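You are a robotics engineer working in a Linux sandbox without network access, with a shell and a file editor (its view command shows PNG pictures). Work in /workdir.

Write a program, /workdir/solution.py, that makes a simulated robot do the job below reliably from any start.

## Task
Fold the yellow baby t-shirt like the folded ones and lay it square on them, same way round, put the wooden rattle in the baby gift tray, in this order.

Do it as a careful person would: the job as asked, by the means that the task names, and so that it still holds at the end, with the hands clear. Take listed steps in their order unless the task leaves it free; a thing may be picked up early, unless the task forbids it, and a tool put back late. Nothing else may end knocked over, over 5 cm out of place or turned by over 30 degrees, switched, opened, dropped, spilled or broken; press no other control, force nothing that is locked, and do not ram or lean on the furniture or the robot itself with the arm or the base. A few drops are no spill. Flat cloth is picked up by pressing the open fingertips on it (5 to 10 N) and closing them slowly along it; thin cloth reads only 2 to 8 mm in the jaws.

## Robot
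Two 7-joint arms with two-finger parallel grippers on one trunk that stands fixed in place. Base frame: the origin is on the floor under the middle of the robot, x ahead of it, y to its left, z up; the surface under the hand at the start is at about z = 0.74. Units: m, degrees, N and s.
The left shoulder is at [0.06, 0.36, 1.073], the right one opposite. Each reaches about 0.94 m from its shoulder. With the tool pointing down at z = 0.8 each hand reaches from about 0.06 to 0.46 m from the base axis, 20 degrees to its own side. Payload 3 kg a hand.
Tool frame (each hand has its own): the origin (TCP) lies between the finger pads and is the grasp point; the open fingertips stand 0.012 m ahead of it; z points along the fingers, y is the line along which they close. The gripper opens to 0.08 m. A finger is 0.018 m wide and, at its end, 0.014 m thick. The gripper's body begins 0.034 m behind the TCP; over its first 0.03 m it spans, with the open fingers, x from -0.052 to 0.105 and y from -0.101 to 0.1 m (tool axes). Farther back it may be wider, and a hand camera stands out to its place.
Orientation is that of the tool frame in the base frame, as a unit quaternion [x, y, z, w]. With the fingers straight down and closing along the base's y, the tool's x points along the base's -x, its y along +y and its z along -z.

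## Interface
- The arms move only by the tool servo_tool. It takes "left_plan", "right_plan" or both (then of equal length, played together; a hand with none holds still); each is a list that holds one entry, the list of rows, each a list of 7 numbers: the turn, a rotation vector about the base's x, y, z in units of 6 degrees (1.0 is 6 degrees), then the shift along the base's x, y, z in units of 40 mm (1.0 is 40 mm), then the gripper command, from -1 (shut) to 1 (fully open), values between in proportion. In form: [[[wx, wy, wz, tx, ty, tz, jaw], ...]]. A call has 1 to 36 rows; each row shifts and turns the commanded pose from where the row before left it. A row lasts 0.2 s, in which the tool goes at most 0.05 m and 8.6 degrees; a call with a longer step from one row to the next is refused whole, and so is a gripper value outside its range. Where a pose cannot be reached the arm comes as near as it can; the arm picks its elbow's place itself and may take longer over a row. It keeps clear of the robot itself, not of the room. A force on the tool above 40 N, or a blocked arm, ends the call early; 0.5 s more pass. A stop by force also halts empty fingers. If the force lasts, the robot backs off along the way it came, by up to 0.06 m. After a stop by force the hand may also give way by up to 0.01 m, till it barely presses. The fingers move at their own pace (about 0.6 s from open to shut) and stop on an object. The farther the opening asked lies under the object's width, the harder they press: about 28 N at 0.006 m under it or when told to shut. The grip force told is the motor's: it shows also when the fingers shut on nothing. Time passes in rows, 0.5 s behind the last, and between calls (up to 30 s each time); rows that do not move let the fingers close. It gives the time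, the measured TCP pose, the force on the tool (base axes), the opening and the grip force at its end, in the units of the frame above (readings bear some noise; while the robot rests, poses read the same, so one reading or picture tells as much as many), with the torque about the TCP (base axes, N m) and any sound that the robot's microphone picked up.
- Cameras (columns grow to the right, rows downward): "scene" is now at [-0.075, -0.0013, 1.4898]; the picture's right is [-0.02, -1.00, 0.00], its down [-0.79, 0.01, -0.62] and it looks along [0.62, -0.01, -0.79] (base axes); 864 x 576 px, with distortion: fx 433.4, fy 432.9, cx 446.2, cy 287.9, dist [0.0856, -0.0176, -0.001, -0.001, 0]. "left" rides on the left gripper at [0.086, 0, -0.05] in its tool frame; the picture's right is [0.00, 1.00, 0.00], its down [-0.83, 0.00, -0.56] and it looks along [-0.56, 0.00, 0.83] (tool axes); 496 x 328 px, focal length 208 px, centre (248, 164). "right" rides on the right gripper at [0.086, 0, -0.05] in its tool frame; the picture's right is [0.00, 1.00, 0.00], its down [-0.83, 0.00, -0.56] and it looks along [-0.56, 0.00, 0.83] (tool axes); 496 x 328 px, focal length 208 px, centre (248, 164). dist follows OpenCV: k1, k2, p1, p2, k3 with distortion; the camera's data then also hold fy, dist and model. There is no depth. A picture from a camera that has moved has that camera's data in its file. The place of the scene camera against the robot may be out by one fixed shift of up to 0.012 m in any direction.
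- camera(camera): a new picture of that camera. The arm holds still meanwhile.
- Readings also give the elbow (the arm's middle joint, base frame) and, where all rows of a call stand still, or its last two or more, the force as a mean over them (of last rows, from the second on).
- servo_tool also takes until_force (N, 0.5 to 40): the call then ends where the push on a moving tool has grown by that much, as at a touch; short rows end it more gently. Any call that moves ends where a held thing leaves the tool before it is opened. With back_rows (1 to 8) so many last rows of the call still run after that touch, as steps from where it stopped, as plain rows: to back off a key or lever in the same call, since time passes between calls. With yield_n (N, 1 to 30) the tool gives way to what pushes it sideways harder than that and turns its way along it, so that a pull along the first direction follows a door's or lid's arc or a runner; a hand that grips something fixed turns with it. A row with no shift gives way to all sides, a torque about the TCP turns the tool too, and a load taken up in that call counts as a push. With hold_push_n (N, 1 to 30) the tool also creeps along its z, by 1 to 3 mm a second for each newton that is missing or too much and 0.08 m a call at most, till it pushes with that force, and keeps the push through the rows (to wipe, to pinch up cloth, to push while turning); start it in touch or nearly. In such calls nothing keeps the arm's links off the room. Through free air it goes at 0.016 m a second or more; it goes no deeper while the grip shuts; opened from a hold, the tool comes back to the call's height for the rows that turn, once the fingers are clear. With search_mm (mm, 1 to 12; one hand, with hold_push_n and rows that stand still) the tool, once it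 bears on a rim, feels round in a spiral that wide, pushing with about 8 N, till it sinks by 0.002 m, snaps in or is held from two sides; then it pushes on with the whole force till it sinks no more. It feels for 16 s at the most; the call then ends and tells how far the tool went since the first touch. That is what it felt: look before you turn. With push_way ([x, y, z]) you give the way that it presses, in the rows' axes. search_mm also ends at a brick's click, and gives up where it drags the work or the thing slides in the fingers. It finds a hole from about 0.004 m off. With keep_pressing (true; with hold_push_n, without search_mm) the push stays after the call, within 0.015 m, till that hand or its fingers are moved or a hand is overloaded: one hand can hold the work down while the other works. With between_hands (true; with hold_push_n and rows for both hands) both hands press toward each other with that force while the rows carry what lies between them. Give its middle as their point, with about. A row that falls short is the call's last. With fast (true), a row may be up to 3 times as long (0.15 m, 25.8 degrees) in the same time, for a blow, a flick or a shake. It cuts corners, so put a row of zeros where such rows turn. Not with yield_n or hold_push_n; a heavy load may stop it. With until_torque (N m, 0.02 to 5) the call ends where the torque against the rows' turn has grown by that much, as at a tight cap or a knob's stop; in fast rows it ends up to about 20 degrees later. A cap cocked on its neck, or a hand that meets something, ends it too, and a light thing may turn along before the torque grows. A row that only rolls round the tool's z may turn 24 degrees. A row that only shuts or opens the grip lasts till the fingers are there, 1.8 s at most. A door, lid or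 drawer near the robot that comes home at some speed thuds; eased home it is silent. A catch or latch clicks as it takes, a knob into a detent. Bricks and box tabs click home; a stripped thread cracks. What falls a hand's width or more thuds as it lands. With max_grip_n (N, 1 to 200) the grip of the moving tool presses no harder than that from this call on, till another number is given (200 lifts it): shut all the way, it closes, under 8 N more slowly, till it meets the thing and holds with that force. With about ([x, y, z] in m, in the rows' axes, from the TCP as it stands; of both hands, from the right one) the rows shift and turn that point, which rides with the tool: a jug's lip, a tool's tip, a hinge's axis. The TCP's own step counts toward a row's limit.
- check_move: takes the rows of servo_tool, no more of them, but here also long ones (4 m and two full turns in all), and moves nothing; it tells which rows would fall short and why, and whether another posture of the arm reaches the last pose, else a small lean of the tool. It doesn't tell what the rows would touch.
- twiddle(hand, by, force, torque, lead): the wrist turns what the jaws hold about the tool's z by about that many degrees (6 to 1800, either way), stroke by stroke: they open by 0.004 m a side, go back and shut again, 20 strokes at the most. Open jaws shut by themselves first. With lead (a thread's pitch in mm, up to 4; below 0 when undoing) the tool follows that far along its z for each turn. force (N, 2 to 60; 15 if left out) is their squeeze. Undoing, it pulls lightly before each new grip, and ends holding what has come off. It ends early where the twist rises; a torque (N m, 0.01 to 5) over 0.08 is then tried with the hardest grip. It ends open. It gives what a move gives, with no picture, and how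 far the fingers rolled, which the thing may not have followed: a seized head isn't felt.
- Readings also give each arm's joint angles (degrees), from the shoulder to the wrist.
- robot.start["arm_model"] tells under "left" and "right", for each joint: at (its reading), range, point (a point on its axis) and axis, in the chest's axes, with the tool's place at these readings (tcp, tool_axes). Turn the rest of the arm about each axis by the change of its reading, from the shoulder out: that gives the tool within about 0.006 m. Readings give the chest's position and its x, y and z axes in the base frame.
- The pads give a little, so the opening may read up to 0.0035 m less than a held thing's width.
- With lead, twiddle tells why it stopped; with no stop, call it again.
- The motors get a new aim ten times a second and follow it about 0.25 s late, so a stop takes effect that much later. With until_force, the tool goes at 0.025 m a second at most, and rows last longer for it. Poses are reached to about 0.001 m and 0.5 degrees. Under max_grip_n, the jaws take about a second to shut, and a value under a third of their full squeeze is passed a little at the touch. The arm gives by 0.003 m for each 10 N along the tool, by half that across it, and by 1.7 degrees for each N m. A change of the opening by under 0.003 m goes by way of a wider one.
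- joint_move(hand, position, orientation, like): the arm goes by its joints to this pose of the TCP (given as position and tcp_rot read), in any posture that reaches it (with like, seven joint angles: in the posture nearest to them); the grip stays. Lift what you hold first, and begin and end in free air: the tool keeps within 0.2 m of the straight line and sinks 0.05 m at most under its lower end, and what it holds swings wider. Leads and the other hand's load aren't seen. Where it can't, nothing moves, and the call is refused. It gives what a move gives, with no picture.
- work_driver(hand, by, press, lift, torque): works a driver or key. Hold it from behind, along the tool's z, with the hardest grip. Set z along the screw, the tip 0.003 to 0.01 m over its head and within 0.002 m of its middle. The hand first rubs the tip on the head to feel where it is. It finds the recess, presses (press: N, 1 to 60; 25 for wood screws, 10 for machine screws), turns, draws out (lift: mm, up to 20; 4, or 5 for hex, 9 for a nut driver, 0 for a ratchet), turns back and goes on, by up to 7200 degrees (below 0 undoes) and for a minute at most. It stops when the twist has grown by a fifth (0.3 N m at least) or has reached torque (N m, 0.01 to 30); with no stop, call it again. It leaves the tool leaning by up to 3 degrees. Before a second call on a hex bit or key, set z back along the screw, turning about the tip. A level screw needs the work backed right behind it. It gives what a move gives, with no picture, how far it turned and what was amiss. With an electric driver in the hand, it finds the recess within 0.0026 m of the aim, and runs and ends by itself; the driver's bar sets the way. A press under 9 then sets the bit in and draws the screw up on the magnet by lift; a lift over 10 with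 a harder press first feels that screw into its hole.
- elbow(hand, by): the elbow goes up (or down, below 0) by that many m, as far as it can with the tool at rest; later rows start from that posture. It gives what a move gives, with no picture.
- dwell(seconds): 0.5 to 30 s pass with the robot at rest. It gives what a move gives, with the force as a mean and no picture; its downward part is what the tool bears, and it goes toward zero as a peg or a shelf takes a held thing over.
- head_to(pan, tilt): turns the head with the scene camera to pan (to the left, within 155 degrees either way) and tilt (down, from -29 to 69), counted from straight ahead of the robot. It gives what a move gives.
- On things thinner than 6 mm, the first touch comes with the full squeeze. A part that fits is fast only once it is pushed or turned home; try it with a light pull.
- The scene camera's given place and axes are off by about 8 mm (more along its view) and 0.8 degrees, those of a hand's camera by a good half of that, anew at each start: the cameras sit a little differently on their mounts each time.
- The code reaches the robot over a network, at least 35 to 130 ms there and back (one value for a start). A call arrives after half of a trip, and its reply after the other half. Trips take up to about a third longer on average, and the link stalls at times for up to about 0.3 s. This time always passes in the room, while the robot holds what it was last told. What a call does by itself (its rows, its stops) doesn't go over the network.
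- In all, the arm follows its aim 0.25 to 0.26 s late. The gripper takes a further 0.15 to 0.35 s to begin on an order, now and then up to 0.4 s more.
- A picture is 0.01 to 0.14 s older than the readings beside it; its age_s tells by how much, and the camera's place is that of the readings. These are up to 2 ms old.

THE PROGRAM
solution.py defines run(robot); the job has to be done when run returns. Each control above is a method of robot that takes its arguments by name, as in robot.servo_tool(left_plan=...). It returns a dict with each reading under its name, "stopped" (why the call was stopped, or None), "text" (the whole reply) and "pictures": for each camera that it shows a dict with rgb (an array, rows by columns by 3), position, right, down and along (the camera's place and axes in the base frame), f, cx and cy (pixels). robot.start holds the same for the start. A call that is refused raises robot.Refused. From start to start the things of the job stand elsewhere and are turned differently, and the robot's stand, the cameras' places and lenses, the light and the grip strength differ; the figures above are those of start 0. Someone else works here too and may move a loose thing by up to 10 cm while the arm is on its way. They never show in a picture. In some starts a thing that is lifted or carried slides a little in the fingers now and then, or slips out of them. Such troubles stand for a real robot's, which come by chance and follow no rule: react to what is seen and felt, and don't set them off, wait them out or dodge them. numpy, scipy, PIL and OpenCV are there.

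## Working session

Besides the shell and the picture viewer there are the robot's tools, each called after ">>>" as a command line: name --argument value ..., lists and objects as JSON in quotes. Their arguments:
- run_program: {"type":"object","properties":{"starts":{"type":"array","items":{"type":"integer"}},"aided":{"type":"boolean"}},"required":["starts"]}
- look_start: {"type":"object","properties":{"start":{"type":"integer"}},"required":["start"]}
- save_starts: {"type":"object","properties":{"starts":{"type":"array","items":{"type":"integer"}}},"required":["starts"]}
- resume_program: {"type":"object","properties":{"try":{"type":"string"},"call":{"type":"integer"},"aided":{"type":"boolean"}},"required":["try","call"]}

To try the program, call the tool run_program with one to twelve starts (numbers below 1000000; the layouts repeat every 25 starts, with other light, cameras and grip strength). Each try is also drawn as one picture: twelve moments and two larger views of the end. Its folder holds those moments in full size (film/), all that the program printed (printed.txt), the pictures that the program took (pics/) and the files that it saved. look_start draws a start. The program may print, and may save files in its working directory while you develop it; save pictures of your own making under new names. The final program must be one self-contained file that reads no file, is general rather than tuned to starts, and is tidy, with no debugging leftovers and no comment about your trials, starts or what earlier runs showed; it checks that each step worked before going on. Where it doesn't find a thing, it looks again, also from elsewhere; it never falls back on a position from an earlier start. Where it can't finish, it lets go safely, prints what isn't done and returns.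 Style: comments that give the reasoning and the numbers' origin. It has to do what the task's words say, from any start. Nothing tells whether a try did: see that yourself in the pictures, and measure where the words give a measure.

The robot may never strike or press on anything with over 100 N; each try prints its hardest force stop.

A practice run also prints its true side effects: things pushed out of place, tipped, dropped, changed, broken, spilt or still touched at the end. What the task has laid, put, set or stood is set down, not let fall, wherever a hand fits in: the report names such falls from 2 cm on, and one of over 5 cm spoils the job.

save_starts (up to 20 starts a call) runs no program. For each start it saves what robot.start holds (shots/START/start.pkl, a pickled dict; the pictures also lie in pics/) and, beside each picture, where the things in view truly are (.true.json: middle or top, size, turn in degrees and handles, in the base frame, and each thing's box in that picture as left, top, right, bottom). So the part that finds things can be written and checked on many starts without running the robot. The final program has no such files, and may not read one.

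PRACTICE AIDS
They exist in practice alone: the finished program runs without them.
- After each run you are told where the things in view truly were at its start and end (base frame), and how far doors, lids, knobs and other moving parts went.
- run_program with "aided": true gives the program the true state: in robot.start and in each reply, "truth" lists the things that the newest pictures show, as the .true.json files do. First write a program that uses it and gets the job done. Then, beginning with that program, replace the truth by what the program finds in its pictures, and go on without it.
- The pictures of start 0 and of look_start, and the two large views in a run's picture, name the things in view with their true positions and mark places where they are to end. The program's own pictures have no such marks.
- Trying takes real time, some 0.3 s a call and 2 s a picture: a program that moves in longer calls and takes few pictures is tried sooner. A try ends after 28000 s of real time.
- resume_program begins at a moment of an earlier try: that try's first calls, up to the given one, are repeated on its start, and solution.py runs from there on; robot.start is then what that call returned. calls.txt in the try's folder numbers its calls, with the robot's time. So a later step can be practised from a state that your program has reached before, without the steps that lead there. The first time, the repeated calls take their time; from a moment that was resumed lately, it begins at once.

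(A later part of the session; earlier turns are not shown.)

View /workdir/v/c.jpg

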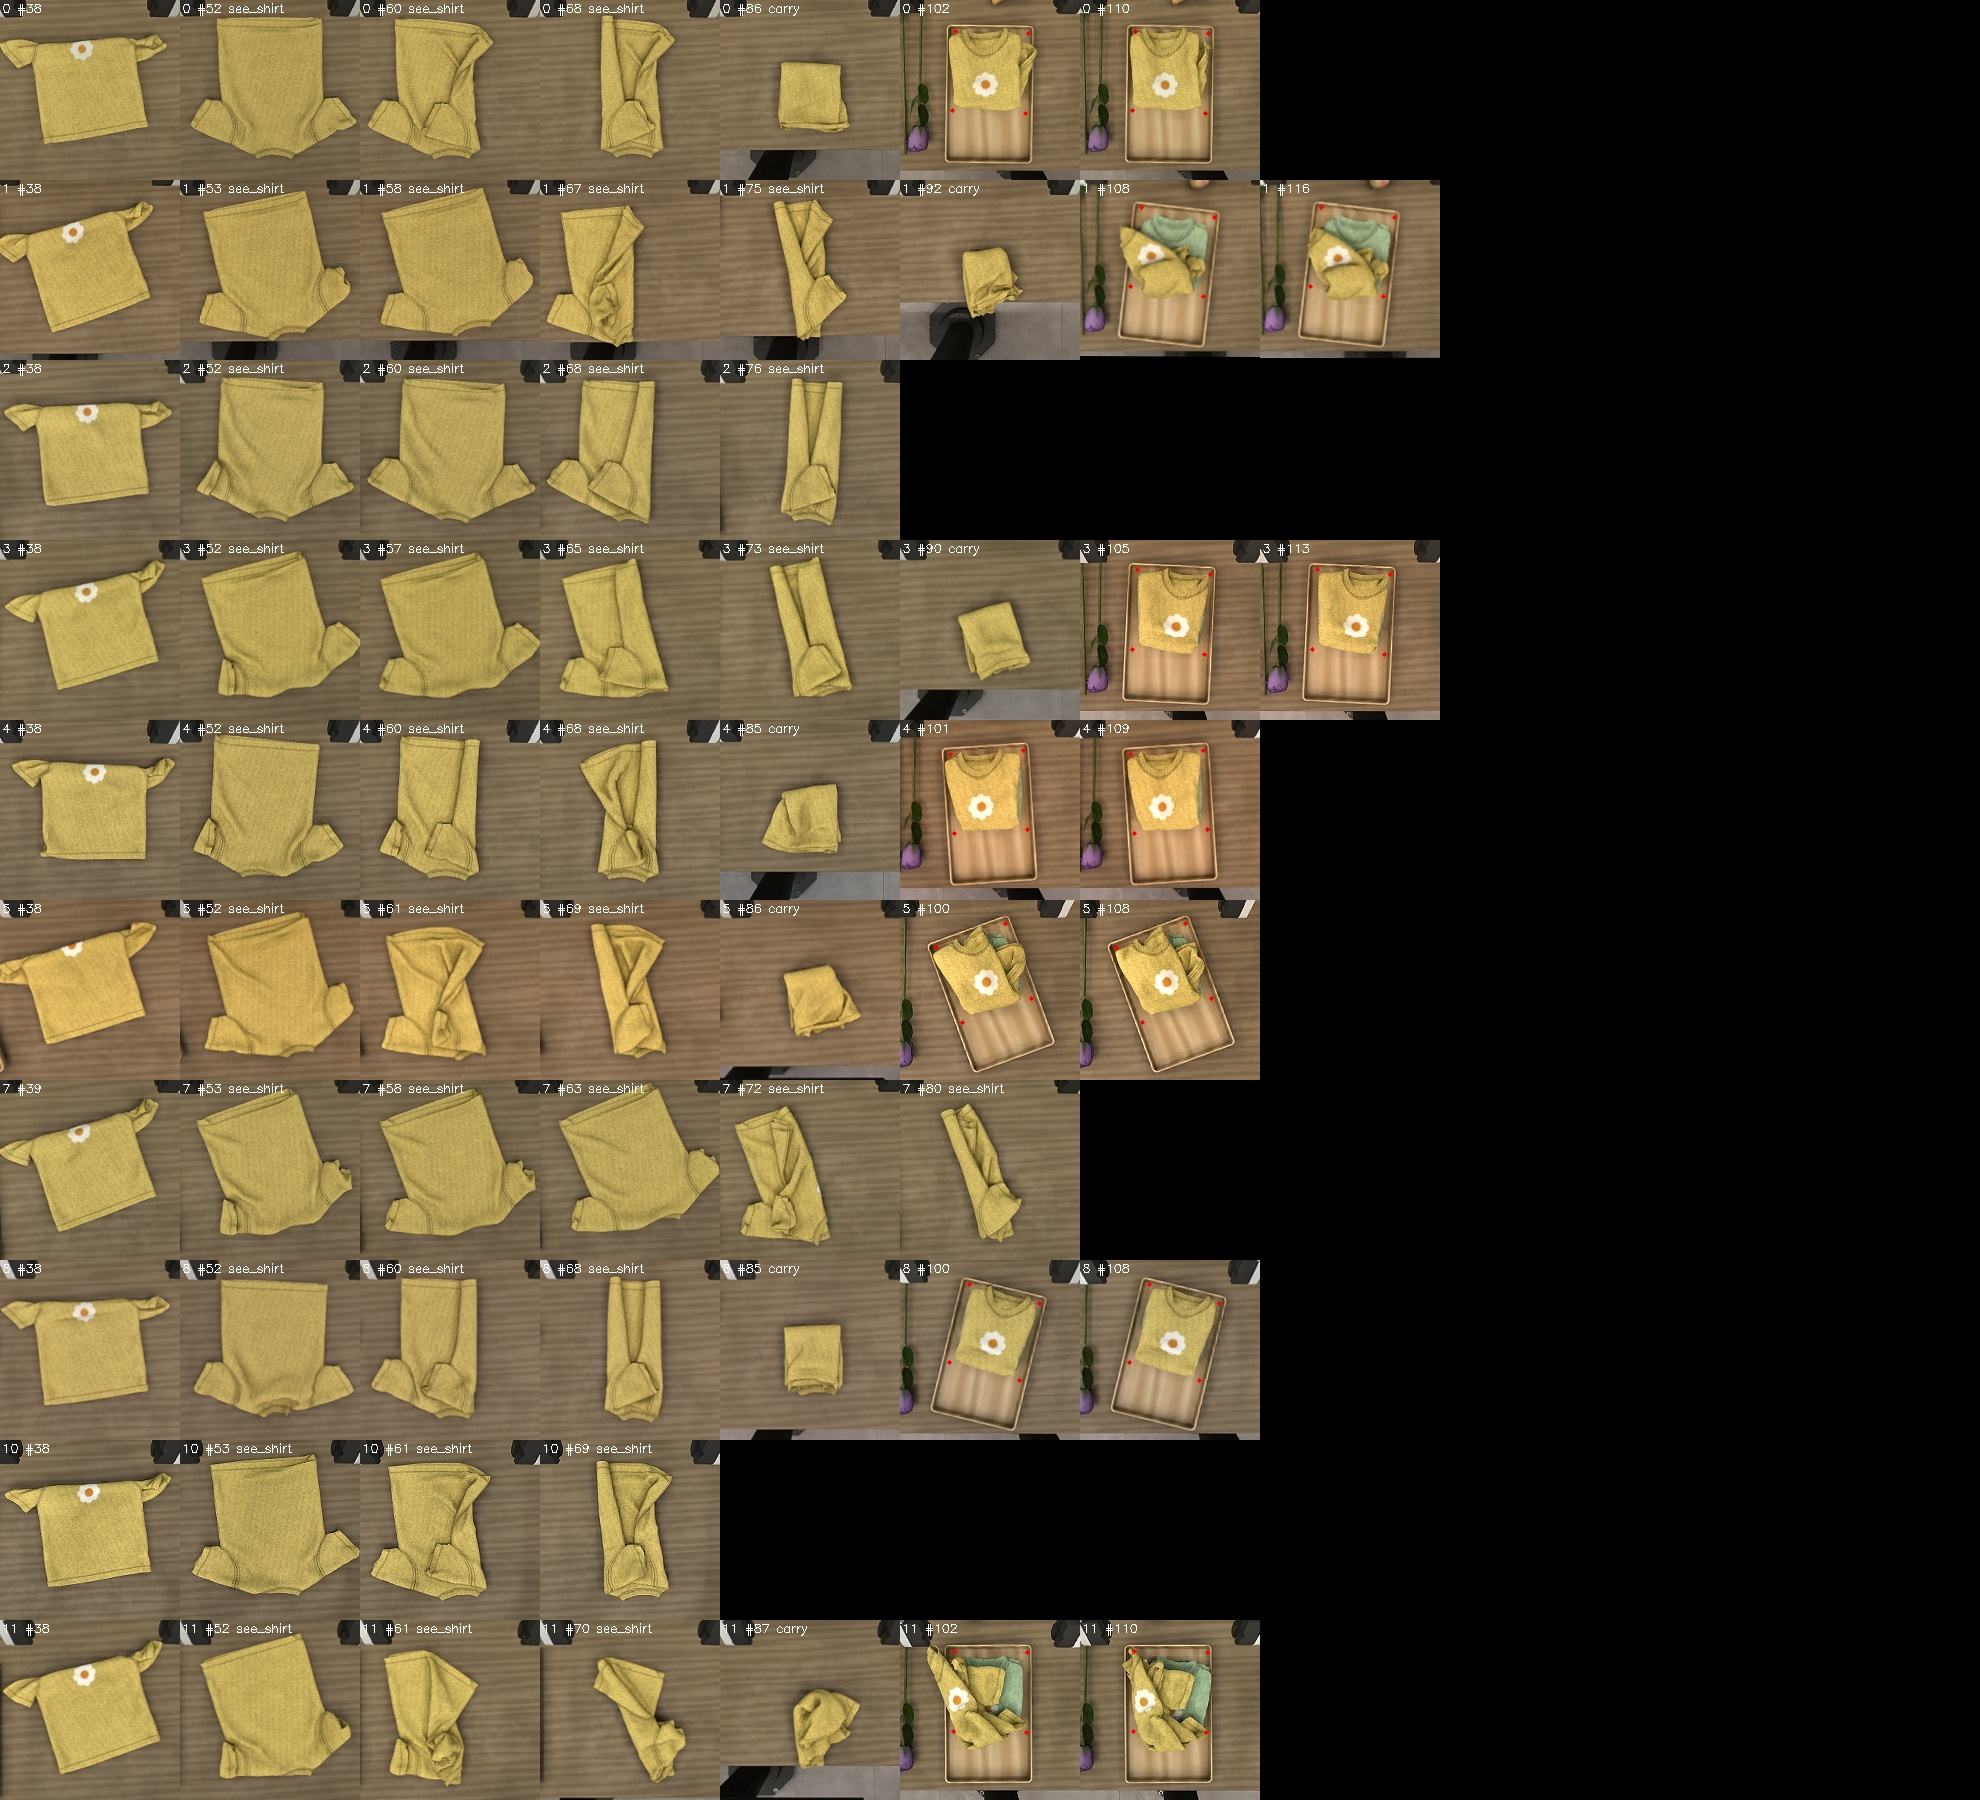

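```bash
cd /workdir && ls && wc -l src/*.py && cat src/a_head.py src/c_move.py
```

```text
_res.py
both.sh
ed.py
exp.py
last.sh
lg.sh
lib0.py
mk.sh
mont.py
old
p.py
pics
raw.py
rep.py
res.py
runs
see.py
shots
sm.py
sol.py
solution.py
src
start0
t6.py
t9.py
top.py
v
viz.py
x.py
  142 src/a_head.py
  329 src/b_see.py
  105 src/c_move.py
  324 src/d_job.py
   63 src/z_dev.py
  963 total
"""Fold the yellow t-shirt, lay it on the folded ones, then put the rattle in the tray.

The shirt is spread by the two corners that stick out farthest, taken by its hem and laid
face down. Its sides are folded in by the sleeves, its hem is brought up to the collar, and
the packet is carried by its fold and laid on the stack, which turns it front up.
Units are m, degrees and N, in the base frame unless said otherwise.
"""
from collections import namedtuple

import cv2
import numpy as np
from scipy import ndimage
from scipy.optimize import least_squares
from scipy.spatial import cKDTree
from scipy.spatial.transform import Rotation

# ---- The robot, from its description.
HANDS = ("left", "right")
SIDE = {"left": 1, "right": -1}
SHOULDER = {hand: np.array([0.06, 0.36 * SIDE[hand], 1.073]) for hand in HANDS}
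TABLE = 0.74
CAMERA_AT = np.array([0.086, 0.0, -0.05])   # hand camera in the tool frame
CAMERA_TILT = 34.0                          # its view against the fingers
OPEN, SHUT = 0.08, 0.0
MAX_ROWS = 36
# From arm_model: the wrist's centre lies 0.207 behind the TCP and 0.088 to the side, and upper
# arm and forearm add up to 0.72, of which 0.69 can be used without stretching the elbow.
WRIST_BACK, WRIST_SIDE, ARM_REACH = 0.207, 0.088, 0.69

# ---- The things, measured from above. A shirt's own frame has u running from the collar to
# the hem and v to the left of that; each outline is given as its left half.
SHIRT_LENGTH, SHIRT_HALF_WIDTH = 0.34, 0.127
SLEEVE_TIP, SLEEVE_HEEL, ARMPIT = (0.083, 0.2), (0.148, 0.165), (0.14, SHIRT_HALF_WIDTH)
FOLD_AT = 0.062     # side fold: half the folded ones' width, less 0.02 for the packet's spreading
COLLAR = [(0.014, 0.0), (0.011, 0.03), (0.0, 0.045)]
OPEN_HALF = COLLAR + [(0.037, 0.107), SLEEVE_TIP, SLEEVE_HEEL, ARMPIT, (SHIRT_LENGTH, SHIRT_HALF_WIDTH)]
FOLDED_HALF = COLLAR + [(0.022, FOLD_AT), (SHIRT_LENGTH, FOLD_AT)]
# The stack's frame lies in its middle, with u towards the collar.
STACK_HALF = [(0.078, 0.0), (0.086, 0.043), (0.068, 0.076), (0.045, 0.081), (-0.07, 0.071), (-0.086, 0.055)]
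STACK_LENGTH, STACK_WIDTH, STACK_HEIGHT = 0.178, 0.163, 0.045
TRAY_LENGTH, TRAY_WIDTH, TRAY_HEIGHT, TRAY_FLOOR = 0.34, 0.215, 0.022, 0.005
BALL_RADIUS, HANDLE_RADIUS, HANDLE_END = 0.02, 0.0085, 0.085    # the last from the ball's middle


class Trouble(Exception):
    """A step has not worked; the caller may look again and repeat it."""


# ------------------------------------------------------------------------------ geometry

def unit(vector):
    return vector / (np.linalg.norm(vector, axis=-1, keepdims=True) + 1e-12)


def heading(vector):
    return float(np.degrees(np.arctan2(vector[1], vector[0])))


def wrap(angle, middle=0.0, period=360.0):
    return (angle - middle + period / 2) % period - period / 2 + middle


class Frame:
    """A place and a direction on the table."""

    def __init__(self, origin, angle):
        self.origin, self.angle = np.array(origin[:2], float), float(angle)
        c, s = np.cos(np.radians(angle)), np.sin(np.radians(angle))
        self.axes = np.array([[c, s], [-s, c]])

    def world(self, points):
        return np.asarray(points, float) @ self.axes + self.origin

    def local(self, points):
        return (np.asarray(points, float)[..., :2] - self.origin) @ self.axes.T

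    def at(self, u, v, height):
        return np.append(self.world([u, v]), TABLE + height)

    def shifted(self, u, v=0.0, turn=0.0):
        return Frame(self.world([u, v]), self.angle + turn)


def whole(left, right=None):
    """Joins two half outlines to a polygon."""
    return np.array(left + [(u, -v) for u, v in reversed(right or left)])


def box(u0, u1, v0, v1):
    return np.array([(u0, v0), (u0, v1), (u1, v1), (u1, v0)])


def along(corners, closed=True, spacing=0.002):
    """Evenly spaced points on a polygon or an open line."""
    corners = np.asarray(corners, float)
    if closed:
        corners = np.vstack([corners, corners[:1]])
    run = np.append(0, np.cumsum(np.linalg.norm(np.diff(corners, axis=0), axis=1)))
    at = np.arange(0, run[-1], spacing)
    return np.column_stack([np.interp(at, run, corners[:, k]) for k in (0, 1)])


def fit_outline(model, outline, frame):
    """Moves the model's points onto the outline; gives the frame and the share that fits."""
    tree = cKDTree(outline)
    for tolerance in np.geomspace(0.03, 0.004, 30):
        gap, index = tree.query(frame.world(model))
        weight = 1 / (1 + (gap / tolerance) ** 2) ** 2
        middle, target = np.average(model, 0, weight), np.average(outline[index], 0, weight)
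        moment = ((model - middle) * weight[:, None]).T @ (outline[index] - target)
        angle = heading([np.trace(moment), moment[0, 1] - moment[1, 0]])
        frame = Frame(target, angle).shifted(*-middle)
    return frame, float(np.mean(tree.query(frame.world(model))[0] < 0.008))


def pointing(yaw=0.0, pitch=0.0, roll=0.0):
    """Fingers down. At yaw 0 they close along y with the camera on the robot's side; pitch
    swings their tips away from the camera's side, roll to the left of that."""
    return Rotation.from_euler("ZYX", [yaw, -pitch, roll], degrees=True) * Rotation.from_quat([0, 1, 0, 0])


def overreach(hand, position, rotation):
    axis = rotation.apply([0, 0, 1])
    flange = position - WRIST_BACK * axis - SHOULDER[hand]
    depth = flange @ axis
    return np.hypot(depth, np.linalg.norm(flange - depth * axis) - WRIST_SIDE) - ARM_REACH


def tilted(rotation, way, angle):
    """Swings the fingertips towards a level direction."""
    return Rotation.from_rotvec(angle * unit(np.array([way[1], -way[0], 0.0])), degrees=True) * rotation


def lean_to_reach(hand, position, rotation):
    """Leans the tool away from its shoulder as far as the reach asks."""
    for lean in range(31):
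        leant = tilted(rotation, position - SHOULDER[hand], lean)
        if overreach(hand, position, leant) <= 0:
            break
    return leant


# -------------------------------------------------------------------------------- moving

# What is left out stays as it is. step is the way a row (0.2 s) goes at most, rows their least number.
Goal = namedtuple("Goal", "position rotation opening step rows", defaults=(None, None, None, 0.04, 1))


class Arms:
    """Moves the hands along legs, each a dict of Goals by hand, and keeps the latest readings."""

    def __init__(self, robot):
        self.robot, self.reading = robot, robot.start
        self.opening = dict.fromkeys(HANDS, OPEN)

    def call(self, control, **arguments):
        try:
            reply = getattr(self.robot, control)(**arguments)
        except self.robot.Refused as refusal:
            raise Trouble(f"{control} was refused: {refusal}") from None
        if "left_position" in reply:
            self.reading = reply
        return reply

    def position(self, hand):
        return np.array(self.reading[hand + "_position"])

    def rotation(self, hand):
        return Rotation.from_quat(self.reading[hand + "_tcp_rot"])

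    def width(self, hand):
        return self.reading[hand + "_grip_width"]

    def holds(self, hand):
        """Empty jaws read 0, and a single layer of cloth over 0.001."""
        return self.opening[hand] == SHUT and self.width(hand) > 0.0008

    def move(self, *legs, **options):
        hands = [hand for hand in HANDS if any(hand in leg for leg in legs)]
        now = {hand: Goal(self.position(hand), self.rotation(hand), self.opening[hand]) for hand in hands}
        rows = {hand: [] for hand in hands}
        for leg in legs:
            changes, count = {}, 1
            for hand in hands:
                last, asked = now[hand], leg.get(hand, Goal())
                goal = Goal(*(old if new is None else new for old, new in zip(last, asked)))
                if asked.position is not None:
                    goal = goal._replace(rotation=lean_to_reach(hand, goal.position, goal.rotation))
                turn = (goal.rotation * last.rotation.inv()).as_rotvec(degrees=True)
                shift = goal.position - last.position
                count = max(count, goal.rows, np.linalg.norm(shift) / goal.step, np.linalg.norm(turn) / 7.5)
                now[hand], changes[hand] = goal, np.append(turn / 6, shift / 0.04)
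            count = int(np.ceil(count))
            for hand in hands:
                rows[hand] += [(changes[hand] / count).tolist() + [2 * now[hand].opening / OPEN - 1]] * count
        for first in range(0, len(rows[hands[0]]), MAX_ROWS):
            held = [hand for hand in hands if self.holds(hand)]
            plans = {hand: rows[hand][first:first + MAX_ROWS] for hand in hands}
            reply = self.call("servo_tool", **{hand + "_plan": [plans[hand]] for hand in hands}, **options)
            for hand in hands:
                self.opening[hand] = (plans[hand][-1][6] + 1) * OPEN / 2
            if any(self.opening[hand] == SHUT and not self.holds(hand) for hand in held):
                raise Trouble("a hand has lost its hold")
            if reply["stopped"] and "as was asked" in reply["stopped"]:
                return True
            if reply["stopped"]:
                raise Trouble(reply["stopped"])
        if "hold_push_n" not in options:
            for hand in hands:
                if np.linalg.norm(self.position(hand) - now[hand].position) > 0.02:
                    raise Trouble(f"the {hand} hand has not got to its goal")
        return False

    def lift(self, hands, height):
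        """Straight up, for those that are lower."""
        leg = {hand: Goal(np.append(self.position(hand)[:2], TABLE + height))
               for hand in hands if self.position(hand)[2] < TABLE + height - 0.02}
        if leg:
            self.move(leg)

    def park(self, *hands):
        """Takes empty hands up and out to the side, out of the cameras' and each other's way."""
        hands = hands or HANDS
        spots = {hand: np.array([0.45, 0.5 * SIDE[hand], TABLE + 0.3]) for hand in hands}
        away = [hand for hand in hands if np.linalg.norm(self.position(hand) - spots[hand]) > 0.02]
        if away:
            self.lift(away, 0.16)
            self.move({hand: Goal((self.position(hand) * 2 + spots[hand]) / 3) for hand in away},
                      {hand: Goal(spots[hand], pointing(), OPEN) for hand in away})
        for hand in hands:
            if abs(self.reading[hand + "_joint angles"][2]) > 60:       # the elbow has swung round
                self.call("joint_move", hand=hand, position=spots[hand].tolist(),
                          orientation=pointing().as_quat().tolist(), like=[0, -20, 0, 148, 0, 52, 0])

    def let_go(self):
        """Lowers what is still held till it lies, opens the hands and takes them away."""
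        for hand in HANDS:
            if self.holds(hand) and self.position(hand)[2] > TABLE + 0.1:
                self.move({hand: Goal(np.append(self.position(hand)[:2], TABLE + 0.1), step=0.03)
                           for hand in HANDS if self.holds(hand)})
            if self.holds(hand):
                self.move({hand: Goal(np.append(self.position(hand)[:2], TABLE + 0.02), step=0.005)}, until_force=3)
        self.move({hand: Goal(opening=max(self.width(hand) + 0.012, 0.03) if self.width(hand) < 0.06 else OPEN, rows=3)
                   for hand in HANDS})
        self.park()
```

```bash
cd /workdir && cat src/d_job.py
```

```text
# ------------------------------------------------------------------------------- the job

class Job:
    def __init__(self, robot):
        self.arms = Arms(robot)
        self.mounts = {camera: np.zeros(6) for camera in HANDS + ("scene",)}
        self.stack = self.tray = self.bench = self.wood = None

    # ---- Looking.

    def picture(self, camera):
        return Picture(self.arms.call("camera", camera=camera)["pictures"][camera], self.mounts[camera])

    def overview(self, height):
        # The table's colour is kept from the first view, since later the arms may hide most of it.
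        plan = Map(self.picture("scene"), height, (0.56, 0.0), (0.44, 0.7), 0.002, self.wood)
        self.wood = plan.wood
        return plan

    @staticmethod
    def camera_over(place, height, rotation):
        return Goal(np.append(place[:2], TABLE + height) - rotation.apply(CAMERA_AT), rotation, OPEN)

    def from_above(self, hand, place, yaw=0.0):
        """A hand's picture from 0.4 m over a place, which takes in the whole shirt. The camera
        looks straight down where the arm's reach allows, else ahead from nearer by."""
        self.arms.park(*(other for other in HANDS if other != hand))
        for slant in range(0, 41, 5):
            spot = Frame(place, yaw).world([-0.4 * np.tan(np.radians(slant / 2)), 0])
            goal = self.camera_over(spot, 0.4, pointing(yaw, slant - CAMERA_TILT))
            if overreach(hand, goal.position, goal.rotation) < 0:
                break
        self.arms.lift([hand], 0.12)
        self.arms.move({hand: goal}, {hand: Goal()})
        return self.picture(hand)

    def see_cloth(self, place, height=0.008):
        # 0.035 ahead of the middle, where the fingers hide none of it.
        picture = self.from_above("right", np.asarray(place) + (0.035, 0))
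        return Cloth(Map(picture, height, place, 0.3))

    def see_stack(self):
        self.arms.park()
        plan = self.overview(STACK_HEIGHT)
        rough = find_stack(plan)
        picture = self.from_above("left", rough.origin)
        self.stack = find_stack(Map(picture, STACK_HEIGHT - 0.005, rough.origin, 0.25))
        self.tray = find_tray(Map(picture, TRAY_HEIGHT, self.stack.origin, 0.3), self.stack)
        # Turn the scene camera's view so that it shows the stack where the hand's camera does.
        seen, true = (unit(frame.at(0, 0, STACK_HEIGHT) - plan.picture.position) for frame in (rough, self.stack))
        self.mounts["scene"] = self.mounts["scene"] + np.append(np.cross(seen, true) @ plan.picture.axes, np.zeros(3))

    def survey(self):
        """Calibrates the hand cameras, and finds the tray and the room to work in."""
        pictures = {hand: [] for hand in HANDS}
        self.arms.lift(HANDS, 0.25)
        for yaw, slant in ((0, 0), (60, 0), (-60, 0), (0, 30)):
            self.arms.move({hand: self.camera_over((0.45, 0.28 * SIDE[hand]), 0.4, pointing(yaw, slant - CAMERA_TILT))
                            for hand in HANDS}, {"left": Goal()})
            for hand in HANDS:
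                pictures[hand].append(self.picture(hand).data)
        for hand in HANDS:
            self.mounts[hand] = fit_mount(pictures[hand])
        self.arms.call("head_to", pan=-3, tilt=52)
        self.see_stack()
        self.arms.park()
        plan = self.overview(0)
        self.bench = choose_bench(plan, Cloth(plan), self.tray)

    # ---- Handling cloth.

    def pinch(self, spots, height=0.023, opening=0.04, tilt=3):
        """Pinches cloth at a (frame, rotation) for each hand; the frame's u points into the cloth.
        Bare table stops the TCP 0.012 over it, so the last centimetre is gone by force."""
        def over(level, step):
            # Tilted a little, the outer finger stands on the table and the cloth cannot slide under it.
            return {hand: Goal(spot.at(0, 0, level), tilted(rotation, spot.axes[0], tilt), opening, step)
                    for hand, (spot, rotation) in spots.items()}

        if len(spots) == 2:     # turn the hands while they are still well apart
            self.arms.move({hand: goal._replace(position=goal.position + (-0.03, 0.12 * SIDE[hand], 0))
                            for hand, goal in over(height + 0.16, 0.04).items()})
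        self.arms.move(over(height + 0.1, 0.04))
        for _ in range(3):
            self.arms.move(over(height + 0.03, 0.04), over(height + 0.012, 0.015))
            self.arms.move(over(height, 0.015))
            still = {hand: Goal(rows=2) for hand in spots}
            self.arms.move(still, {hand: Goal(opening=SHUT) for hand in spots}, still, hold_push_n=8, max_grip_n=7)
            if any(self.arms.width(hand) > 0.007 for hand in spots):    # the gentle squeeze stalls on thick folds
                self.arms.move(still, still, max_grip_n=14)
            # A hand that has missed takes a deeper bite.
            spots = {hand: (spot.shifted(0.005), rotation) for hand, (spot, rotation) in spots.items()
                     if not self.arms.holds(hand)}
            if not spots:
                return
            opening += 0.004
            self.arms.lift(spots, height + 0.03)
        raise Trouble("the fingers have not caught the cloth")

    def spread(self, place):
        """Takes the heap by its two farthest corners, stretches it and draws it out on the table."""
        plans = [Map(self.from_above("right", place + (shift, 0)), 0.006, place, 0.3) for shift in (0.04, -0.08)]
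        # Only what is yellow from both sides lies low; high folds shift with the view.
        cloth = Cloth(plans[0], plans[0].largest(plans[0].yellow() & plans[1].yellow()))
        corners = far_corners(cloth)[0]
        spots = {}
        for hand, corner in corners.items():
            corner = Frame(corner.origin, corner.angle)
            inward = np.sign(corner.local(cloth.points.mean(0)))
            # An open finger reaches 0.034 from the TCP, and has to miss the tray's rim.
            while np.all(np.abs(self.tray.local(corner.world([0, -0.034 * inward[1]])))
                         < (TRAY_LENGTH / 2 + 0.008, TRAY_WIDTH / 2 + 0.008)):
                corner = corner.shifted(0, 0.002 * inward[1])
            spots[hand] = corner.shifted(0, 0, 90 * inward[1]), pointing(corner.angle, 8 * inward[0])
        self.pinch(spots)

        middle = (spots["left"][0].origin + spots["right"][0].origin) / 2

        def raised(left, right, step):
            return {hand: Goal(np.append(middle + 1.15 * (spots[hand][0].origin - middle), TABLE + height),
                               pointing(corners[hand].angle), step=step) for hand, height in zip(HANDS, (left, right))}

        # Each corner is turned to open towards the other hand, so that the cloth is not wrung.
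        yaws = {hand: np.clip(corner.angle + wrap(self.bench.angle - 90 * SIDE[hand] - corner.inward), -75, 75)
                for hand, corner in corners.items()}

        def abreast(u, half, height, step=0.03):
            return {hand: Goal(self.bench.at(u, SIDE[hand] * half, height),
                               pointing(yaws[hand], 0, -5 * SIDE[hand]), step=step) for hand in HANDS}

        # Lifted slack and lopsided, whatever lies across the line between the hands slides off it.
        self.arms.move(raised(0.08, 0.11, 0.02), raised(0.23, 0.39, 0.03), abreast(0.14, 0.145, 0.36))
        self.arms.move(abreast(0.14, 0.21, 0.36, 0.005), until_force=3, max_grip_n=15)
        half = np.linalg.norm(self.arms.position("left") - self.arms.position("right")) / 2 - 0.008
        self.arms.move(abreast(0.03, half, 0.29), abreast(0.07, half, 0.24), abreast(0.27, half, 0.06),
                       abreast(0.3, half, 0.03, 0.02))
        self.arms.move({hand: Goal(opening=0.04, rows=2) for hand in HANDS}, abreast(0.3, half, 0.16))

    def turn_over(self, cloth, frame):
        """Takes the hem's corners and lays the shirt flat on the bench, on its other side."""
        hem, half = self.pinch_end(cloth, frame, SHIRT_LENGTH, 0.023)
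        towards = self.bench if abs(wrap(frame.angle - self.bench.angle)) > 90 else self.bench.shifted(0.41, 0, 180)

        self.sweep(hem, half, (-0.026, 0.06))
        self.sweep(towards, half + 0.002, (0.2, 0.24), (0.15, 0.365), (0.0, 0.365), step=0.035)
        self.sweep(towards, half + 0.002, (-0.03, 0.33), (0.02, 0.27), (0.25, 0.06), (0.312, 0.024), step=0.03)
        self.release(0.02)
        self.sweep(towards, half + 0.002, (0.355, 0.021), step=0.012)
        self.sweep(towards, half + 0.002, (0.34, 0.16), step=0.04)
        return towards

    def brush_out(self, sleeve):
        """Pushes a sleeve open that lies folded on top, with the fingertips just over the body's two layers."""
        hand = min(HANDS, key=lambda hand: np.linalg.norm(sleeve.origin - SHOULDER[hand][:2]))
        rotation = pointing(wrap(sleeve.angle, 0, 180))
        self.arms.park(*(other for other in HANDS if other != hand))
        self.arms.move({hand: Goal(sleeve.at(-0.11, 0, 0.12), rotation, 0.012)})
        self.arms.move({hand: Goal(sleeve.at(-0.11, 0, 0.03))})
        self.arms.move(*({hand: Goal(sleeve.at(u, 0, height), step=0.012)}
                         for u, height in ((-0.105, 0.021), (-0.05, 0.019), (-0.015, 0.027), (0.015, 0.027))),
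                       {hand: Goal(sleeve.at(0.015, 0, 0.12))})

    def flatten(self):
        place = Cloth(self.overview(0.01)).middle
        for _ in range(3):
            cloth = self.see_cloth(place)
            frame = find_hem(cloth)
            if frame:
                break
            self.spread(cloth.middle)
            place = self.bench.world([0.2, 0])
        else:
            raise Trouble("the shirt's hem does not come to light")
        for _ in range(5):
            cloth, frame = self.see_shirt(self.turn_over(cloth, frame), [])
            if cloth.flower() is None:
                for side in SIDE.values():
                    sleeve, is_open = find_sleeve(cloth, frame, side)
                    if not is_open and BRUSH:
                        self.brush_out(sleeve)
                        cloth, frame = self.see_shirt(frame, [])
                return cloth, frame
        raise Trouble("the shirt does not come to lie open")

    def see_shirt(self, frame, folded):
        """The laid out shirt and its frame, with the given hands' sides folded in."""
        cloth = self.see_cloth(frame.world([SHIRT_LENGTH / 2, 0]))
        shape = whole(*(FOLDED_HALF if hand in folded else OPEN_HALF for hand in HANDS))
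        return cloth, fit_shirt(cloth, frame, shape)[0]

    def fold_side(self, which, cloth, frame):
        """Carries a cuff to its mirror image in the fold line; the whole side turns over with it."""
        hand, side = "right", SIDE[which]
        slant = -heading(np.subtract(SLEEVE_HEEL, SLEEVE_TIP))
        sleeve = find_sleeve(cloth, frame, side)[0].shifted(-0.06)
        edge = cloth.edge(sleeve)
        start, held = frame.local(sleeve.world([[edge - 0.013, 0], [edge - 0.031, 0]]))
        end = np.array([held[0] - 0.008, side * (2 * FOLD_AT + 0.004) - held[1]])
        self.arms.park(*(other for other in HANDS if other != hand))
        self.pinch({hand: (sleeve.shifted(edge - 0.013, 0, 180), pointing(frame.angle - side * slant))})

        low = 0.025 if which == "right" else 0.029

        def way(share, height, opening=None, step=0.02):
            turned = min(share, 1)
            return {hand: Goal(frame.at(*(start + share * (end - start)), height),
                               pointing(frame.angle + side * slant * (2 * turned - 1), 0, 8 * side * turned), opening, step)}

        self.arms.move(way(0.08, 0.04), way(0.3, 0.068), way(0.55, 0.07), way(0.85, 0.045), way(1, low + 0.002))
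        self.arms.move({hand: Goal(opening=0.012, rows=2)}, way(1.2, low, step=0.012), way(1.2, 0.14, step=0.04))

    @staticmethod
    def pair(frame, half, u, height, tilt=0.0, step=0.025):
        """Both hands side by side, closing along u and tilted towards it. Back to back, with their
        cameras outward and leaning apart, they come near enough to each other for the folded shirt."""
        way = 1 if abs(wrap(frame.angle)) < 90 else -1
        apart = np.degrees(np.arcsin((0.121 - half) / WRIST_BACK))      # the wrists need 0.242 between them
        across = np.clip(40 * frame.origin[1], -5, 5)                   # the arm that reaches across leans more
        return {hand: Goal(frame.at(u, way * side * half, height),
                           tilted(pointing(wrap(frame.angle, 0, 180) - 90 * side, max(apart - side * across, 0)),
                                  frame.axes[0], tilt), step=step) for hand, side in SIDE.items()}

    def sweep(self, frame, half, *stations, step=0.025):
        """Takes the pair of hands through stations of (u, height) or (u, height, tilt)."""
        self.arms.move(*(self.pair(frame, half, *station, step=step) for station in stations))

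    def release(self, opening):
        self.arms.move({hand: Goal(opening=opening, rows=2) for hand in HANDS})

    def pinch_end(self, cloth, frame, u, height, opening=0.04, tilt=3):
        """Pinches both corners of the far end, which lies about at u. Gives the frame of that end."""
        inside = frame.shifted(u - 0.025)
        left, right = (cloth.edge(inside.shifted(0, 0, turn)) for turn in (90, -90))
        inside, half = inside.shifted(-0.01, (left - right) / 2), max((left + right) / 2 - 0.014, 0.058)
        spots, ends = {}, []
        for hand, goal in self.pair(inside, half, 0, 0).items():
            lane = Frame(goal.position, frame.angle)
            ends.append(cloth.edge(lane, 0.012))
            spots[hand] = lane.shifted(ends[-1] + 0.007 - opening / 2, 0, 180), goal.rotation
        self.pinch(spots, height, opening, tilt)
        return inside.shifted(np.mean(ends)), half

    def fold_up(self, cloth, frame):
        """Brings the hem to the collar."""
        hem, half = self.pinch_end(cloth, frame, SHIRT_LENGTH, 0.023)
        # High enough to pass over the sleeves, and ending with a pull that takes up the slack.
        self.sweep(hem, half, (-0.03, 0.05))
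        self.sweep(frame, half + 0.002, (0.25, 0.105), (0.16, 0.11), (0.06, 0.055), (0.02, 0.03))
        self.release(0.02)
        self.sweep(frame, half + 0.002, (-0.012, 0.037), step=0.012)
        self.sweep(frame, 0.08, (0.0, 0.16), step=0.04)

    def carry(self, frame):
        """Lifts the packet by its fold, which holds all its layers, and draws it onto the stack
        collar first, so that the side that lay below comes to lie on top."""
        self.see_stack()
        cloth = self.see_cloth(frame.world([0.09, 0]), 0.015)
        frame, _ = fit_outline(along([(0.04, FOLD_AT + 0.006), (0.16, FOLD_AT + 0.006), (0.16, -FOLD_AT - 0.006), (0.04, -FOLD_AT - 0.006)], closed=False), cloth.outline, frame)
        fold, half = self.pinch_end(cloth, frame, 0.16, 0.027, 0.034)
        self.sweep(fold, half, (-0.025, 0.06), (-0.11, 0.18), (-0.11, 0.27))
        self.sweep(self.stack, half, (0.115, 0.27, 15), (0.115, 0.18, 15))
        self.sweep(self.stack, half, (0.05, 0.165, 20), (0.0, 0.143, 20))
        self.sweep(self.stack, half, (-0.04, 0.108, 20), (-0.06, 0.085, 20), (-0.07, 0.07, 20), step=0.015)
        self.release(0.03)
        self.sweep(self.stack, half, (-0.088, 0.082, 20), (-0.088, 0.16), step=0.015)

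    def tuck(self):
        """Pushes both sides of the packet in, with the fingertips just over the shirt beneath."""
        self.arms.move({hand: goal._replace(opening=0.03) for hand, goal in self.pair(self.stack, 0.14, 0.04, 0.16).items()})
        self.sweep(self.stack, 0.14, (0.04, 0.055))
        self.sweep(self.stack, 0.095, (0.04, 0.056), step=0.01)
        self.sweep(self.stack, 0.08, (0.04, 0.062), step=0.005)
        self.sweep(self.stack, 0.13, (0.04, 0.062), (0.04, 0.16))

    def shirt(self):
        cloth, frame = self.flatten()
        folded = []
        for hand in ("right", "left"):
            self.fold_side(hand, cloth, frame)
            folded.append(hand)
            cloth, frame = self.see_shirt(frame, folded)
        self.fold_up(cloth, frame)
        self.carry(frame)
        self.from_above("left", self.stack.origin)
        self.tuck()
        self.from_above("left", self.stack.origin)

    # ---- The rattle.

    def rattle(self):
        hand = "left"
        self.arms.park()
        rattle = find_rattle(self.overview(BALL_RADIUS))
        for height in (0.16, 0.08):
            yaw = wrap(rattle.angle, -45, 180)
            self.arms.move({hand: Goal(rattle.at(0.036, 0, height), pointing(yaw), OPEN)}, {hand: Goal()})
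            rattle = find_rattle(Map(self.picture(hand), BALL_RADIUS, rattle.origin, 0.2))
        yaw = wrap(rattle.angle, yaw, 180)
        self.arms.move({hand: Goal(rattle.at(0.036, 0, 0.045), pointing(yaw), 0.045, 0.02)})
        self.arms.move({hand: Goal(rattle.at(0.036, 0, 0.021), pointing(yaw), step=0.005)}, until_force=4)
        self.arms.move({hand: Goal(opening=SHUT)}, {hand: Goal(rows=2)})
        if not 0.01 < self.arms.width(hand) < 0.045:
            raise Trouble("the fingers have not caught the rattle")
        free = -np.sign(self.tray.local(self.stack.origin)[0])
        turn = wrap(self.tray.angle + 90, -90, 180) - yaw
        spot = Frame(self.tray.world([free * 0.125, 0]), rattle.angle + turn)
        self.arms.move({hand: Goal(rattle.at(0.036, 0, 0.14), step=0.03)},
                       {hand: Goal(spot.at(0, 0, 0.14), pointing(yaw + turn), step=0.03)},
                       {hand: Goal(spot.at(0, 0, 0.05), step=0.02)})
        self.arms.move({hand: Goal(spot.at(0, 0, TRAY_FLOOR + 0.016), step=0.004)}, until_force=3)
        self.arms.move({hand: Goal(opening=self.arms.width(hand) + 0.014, rows=3)}, {hand: Goal(spot.at(0, 0, 0.16), step=0.02)})
        self.from_above("left", self.tray.origin)
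        self.arms.park()


def run(robot):
    job = Job(robot)
    try:
        job.survey()
        job.shirt()
        job.rattle()
    except Trouble as trouble:
        print("Not done:", trouble)
        job.arms.let_go()
```

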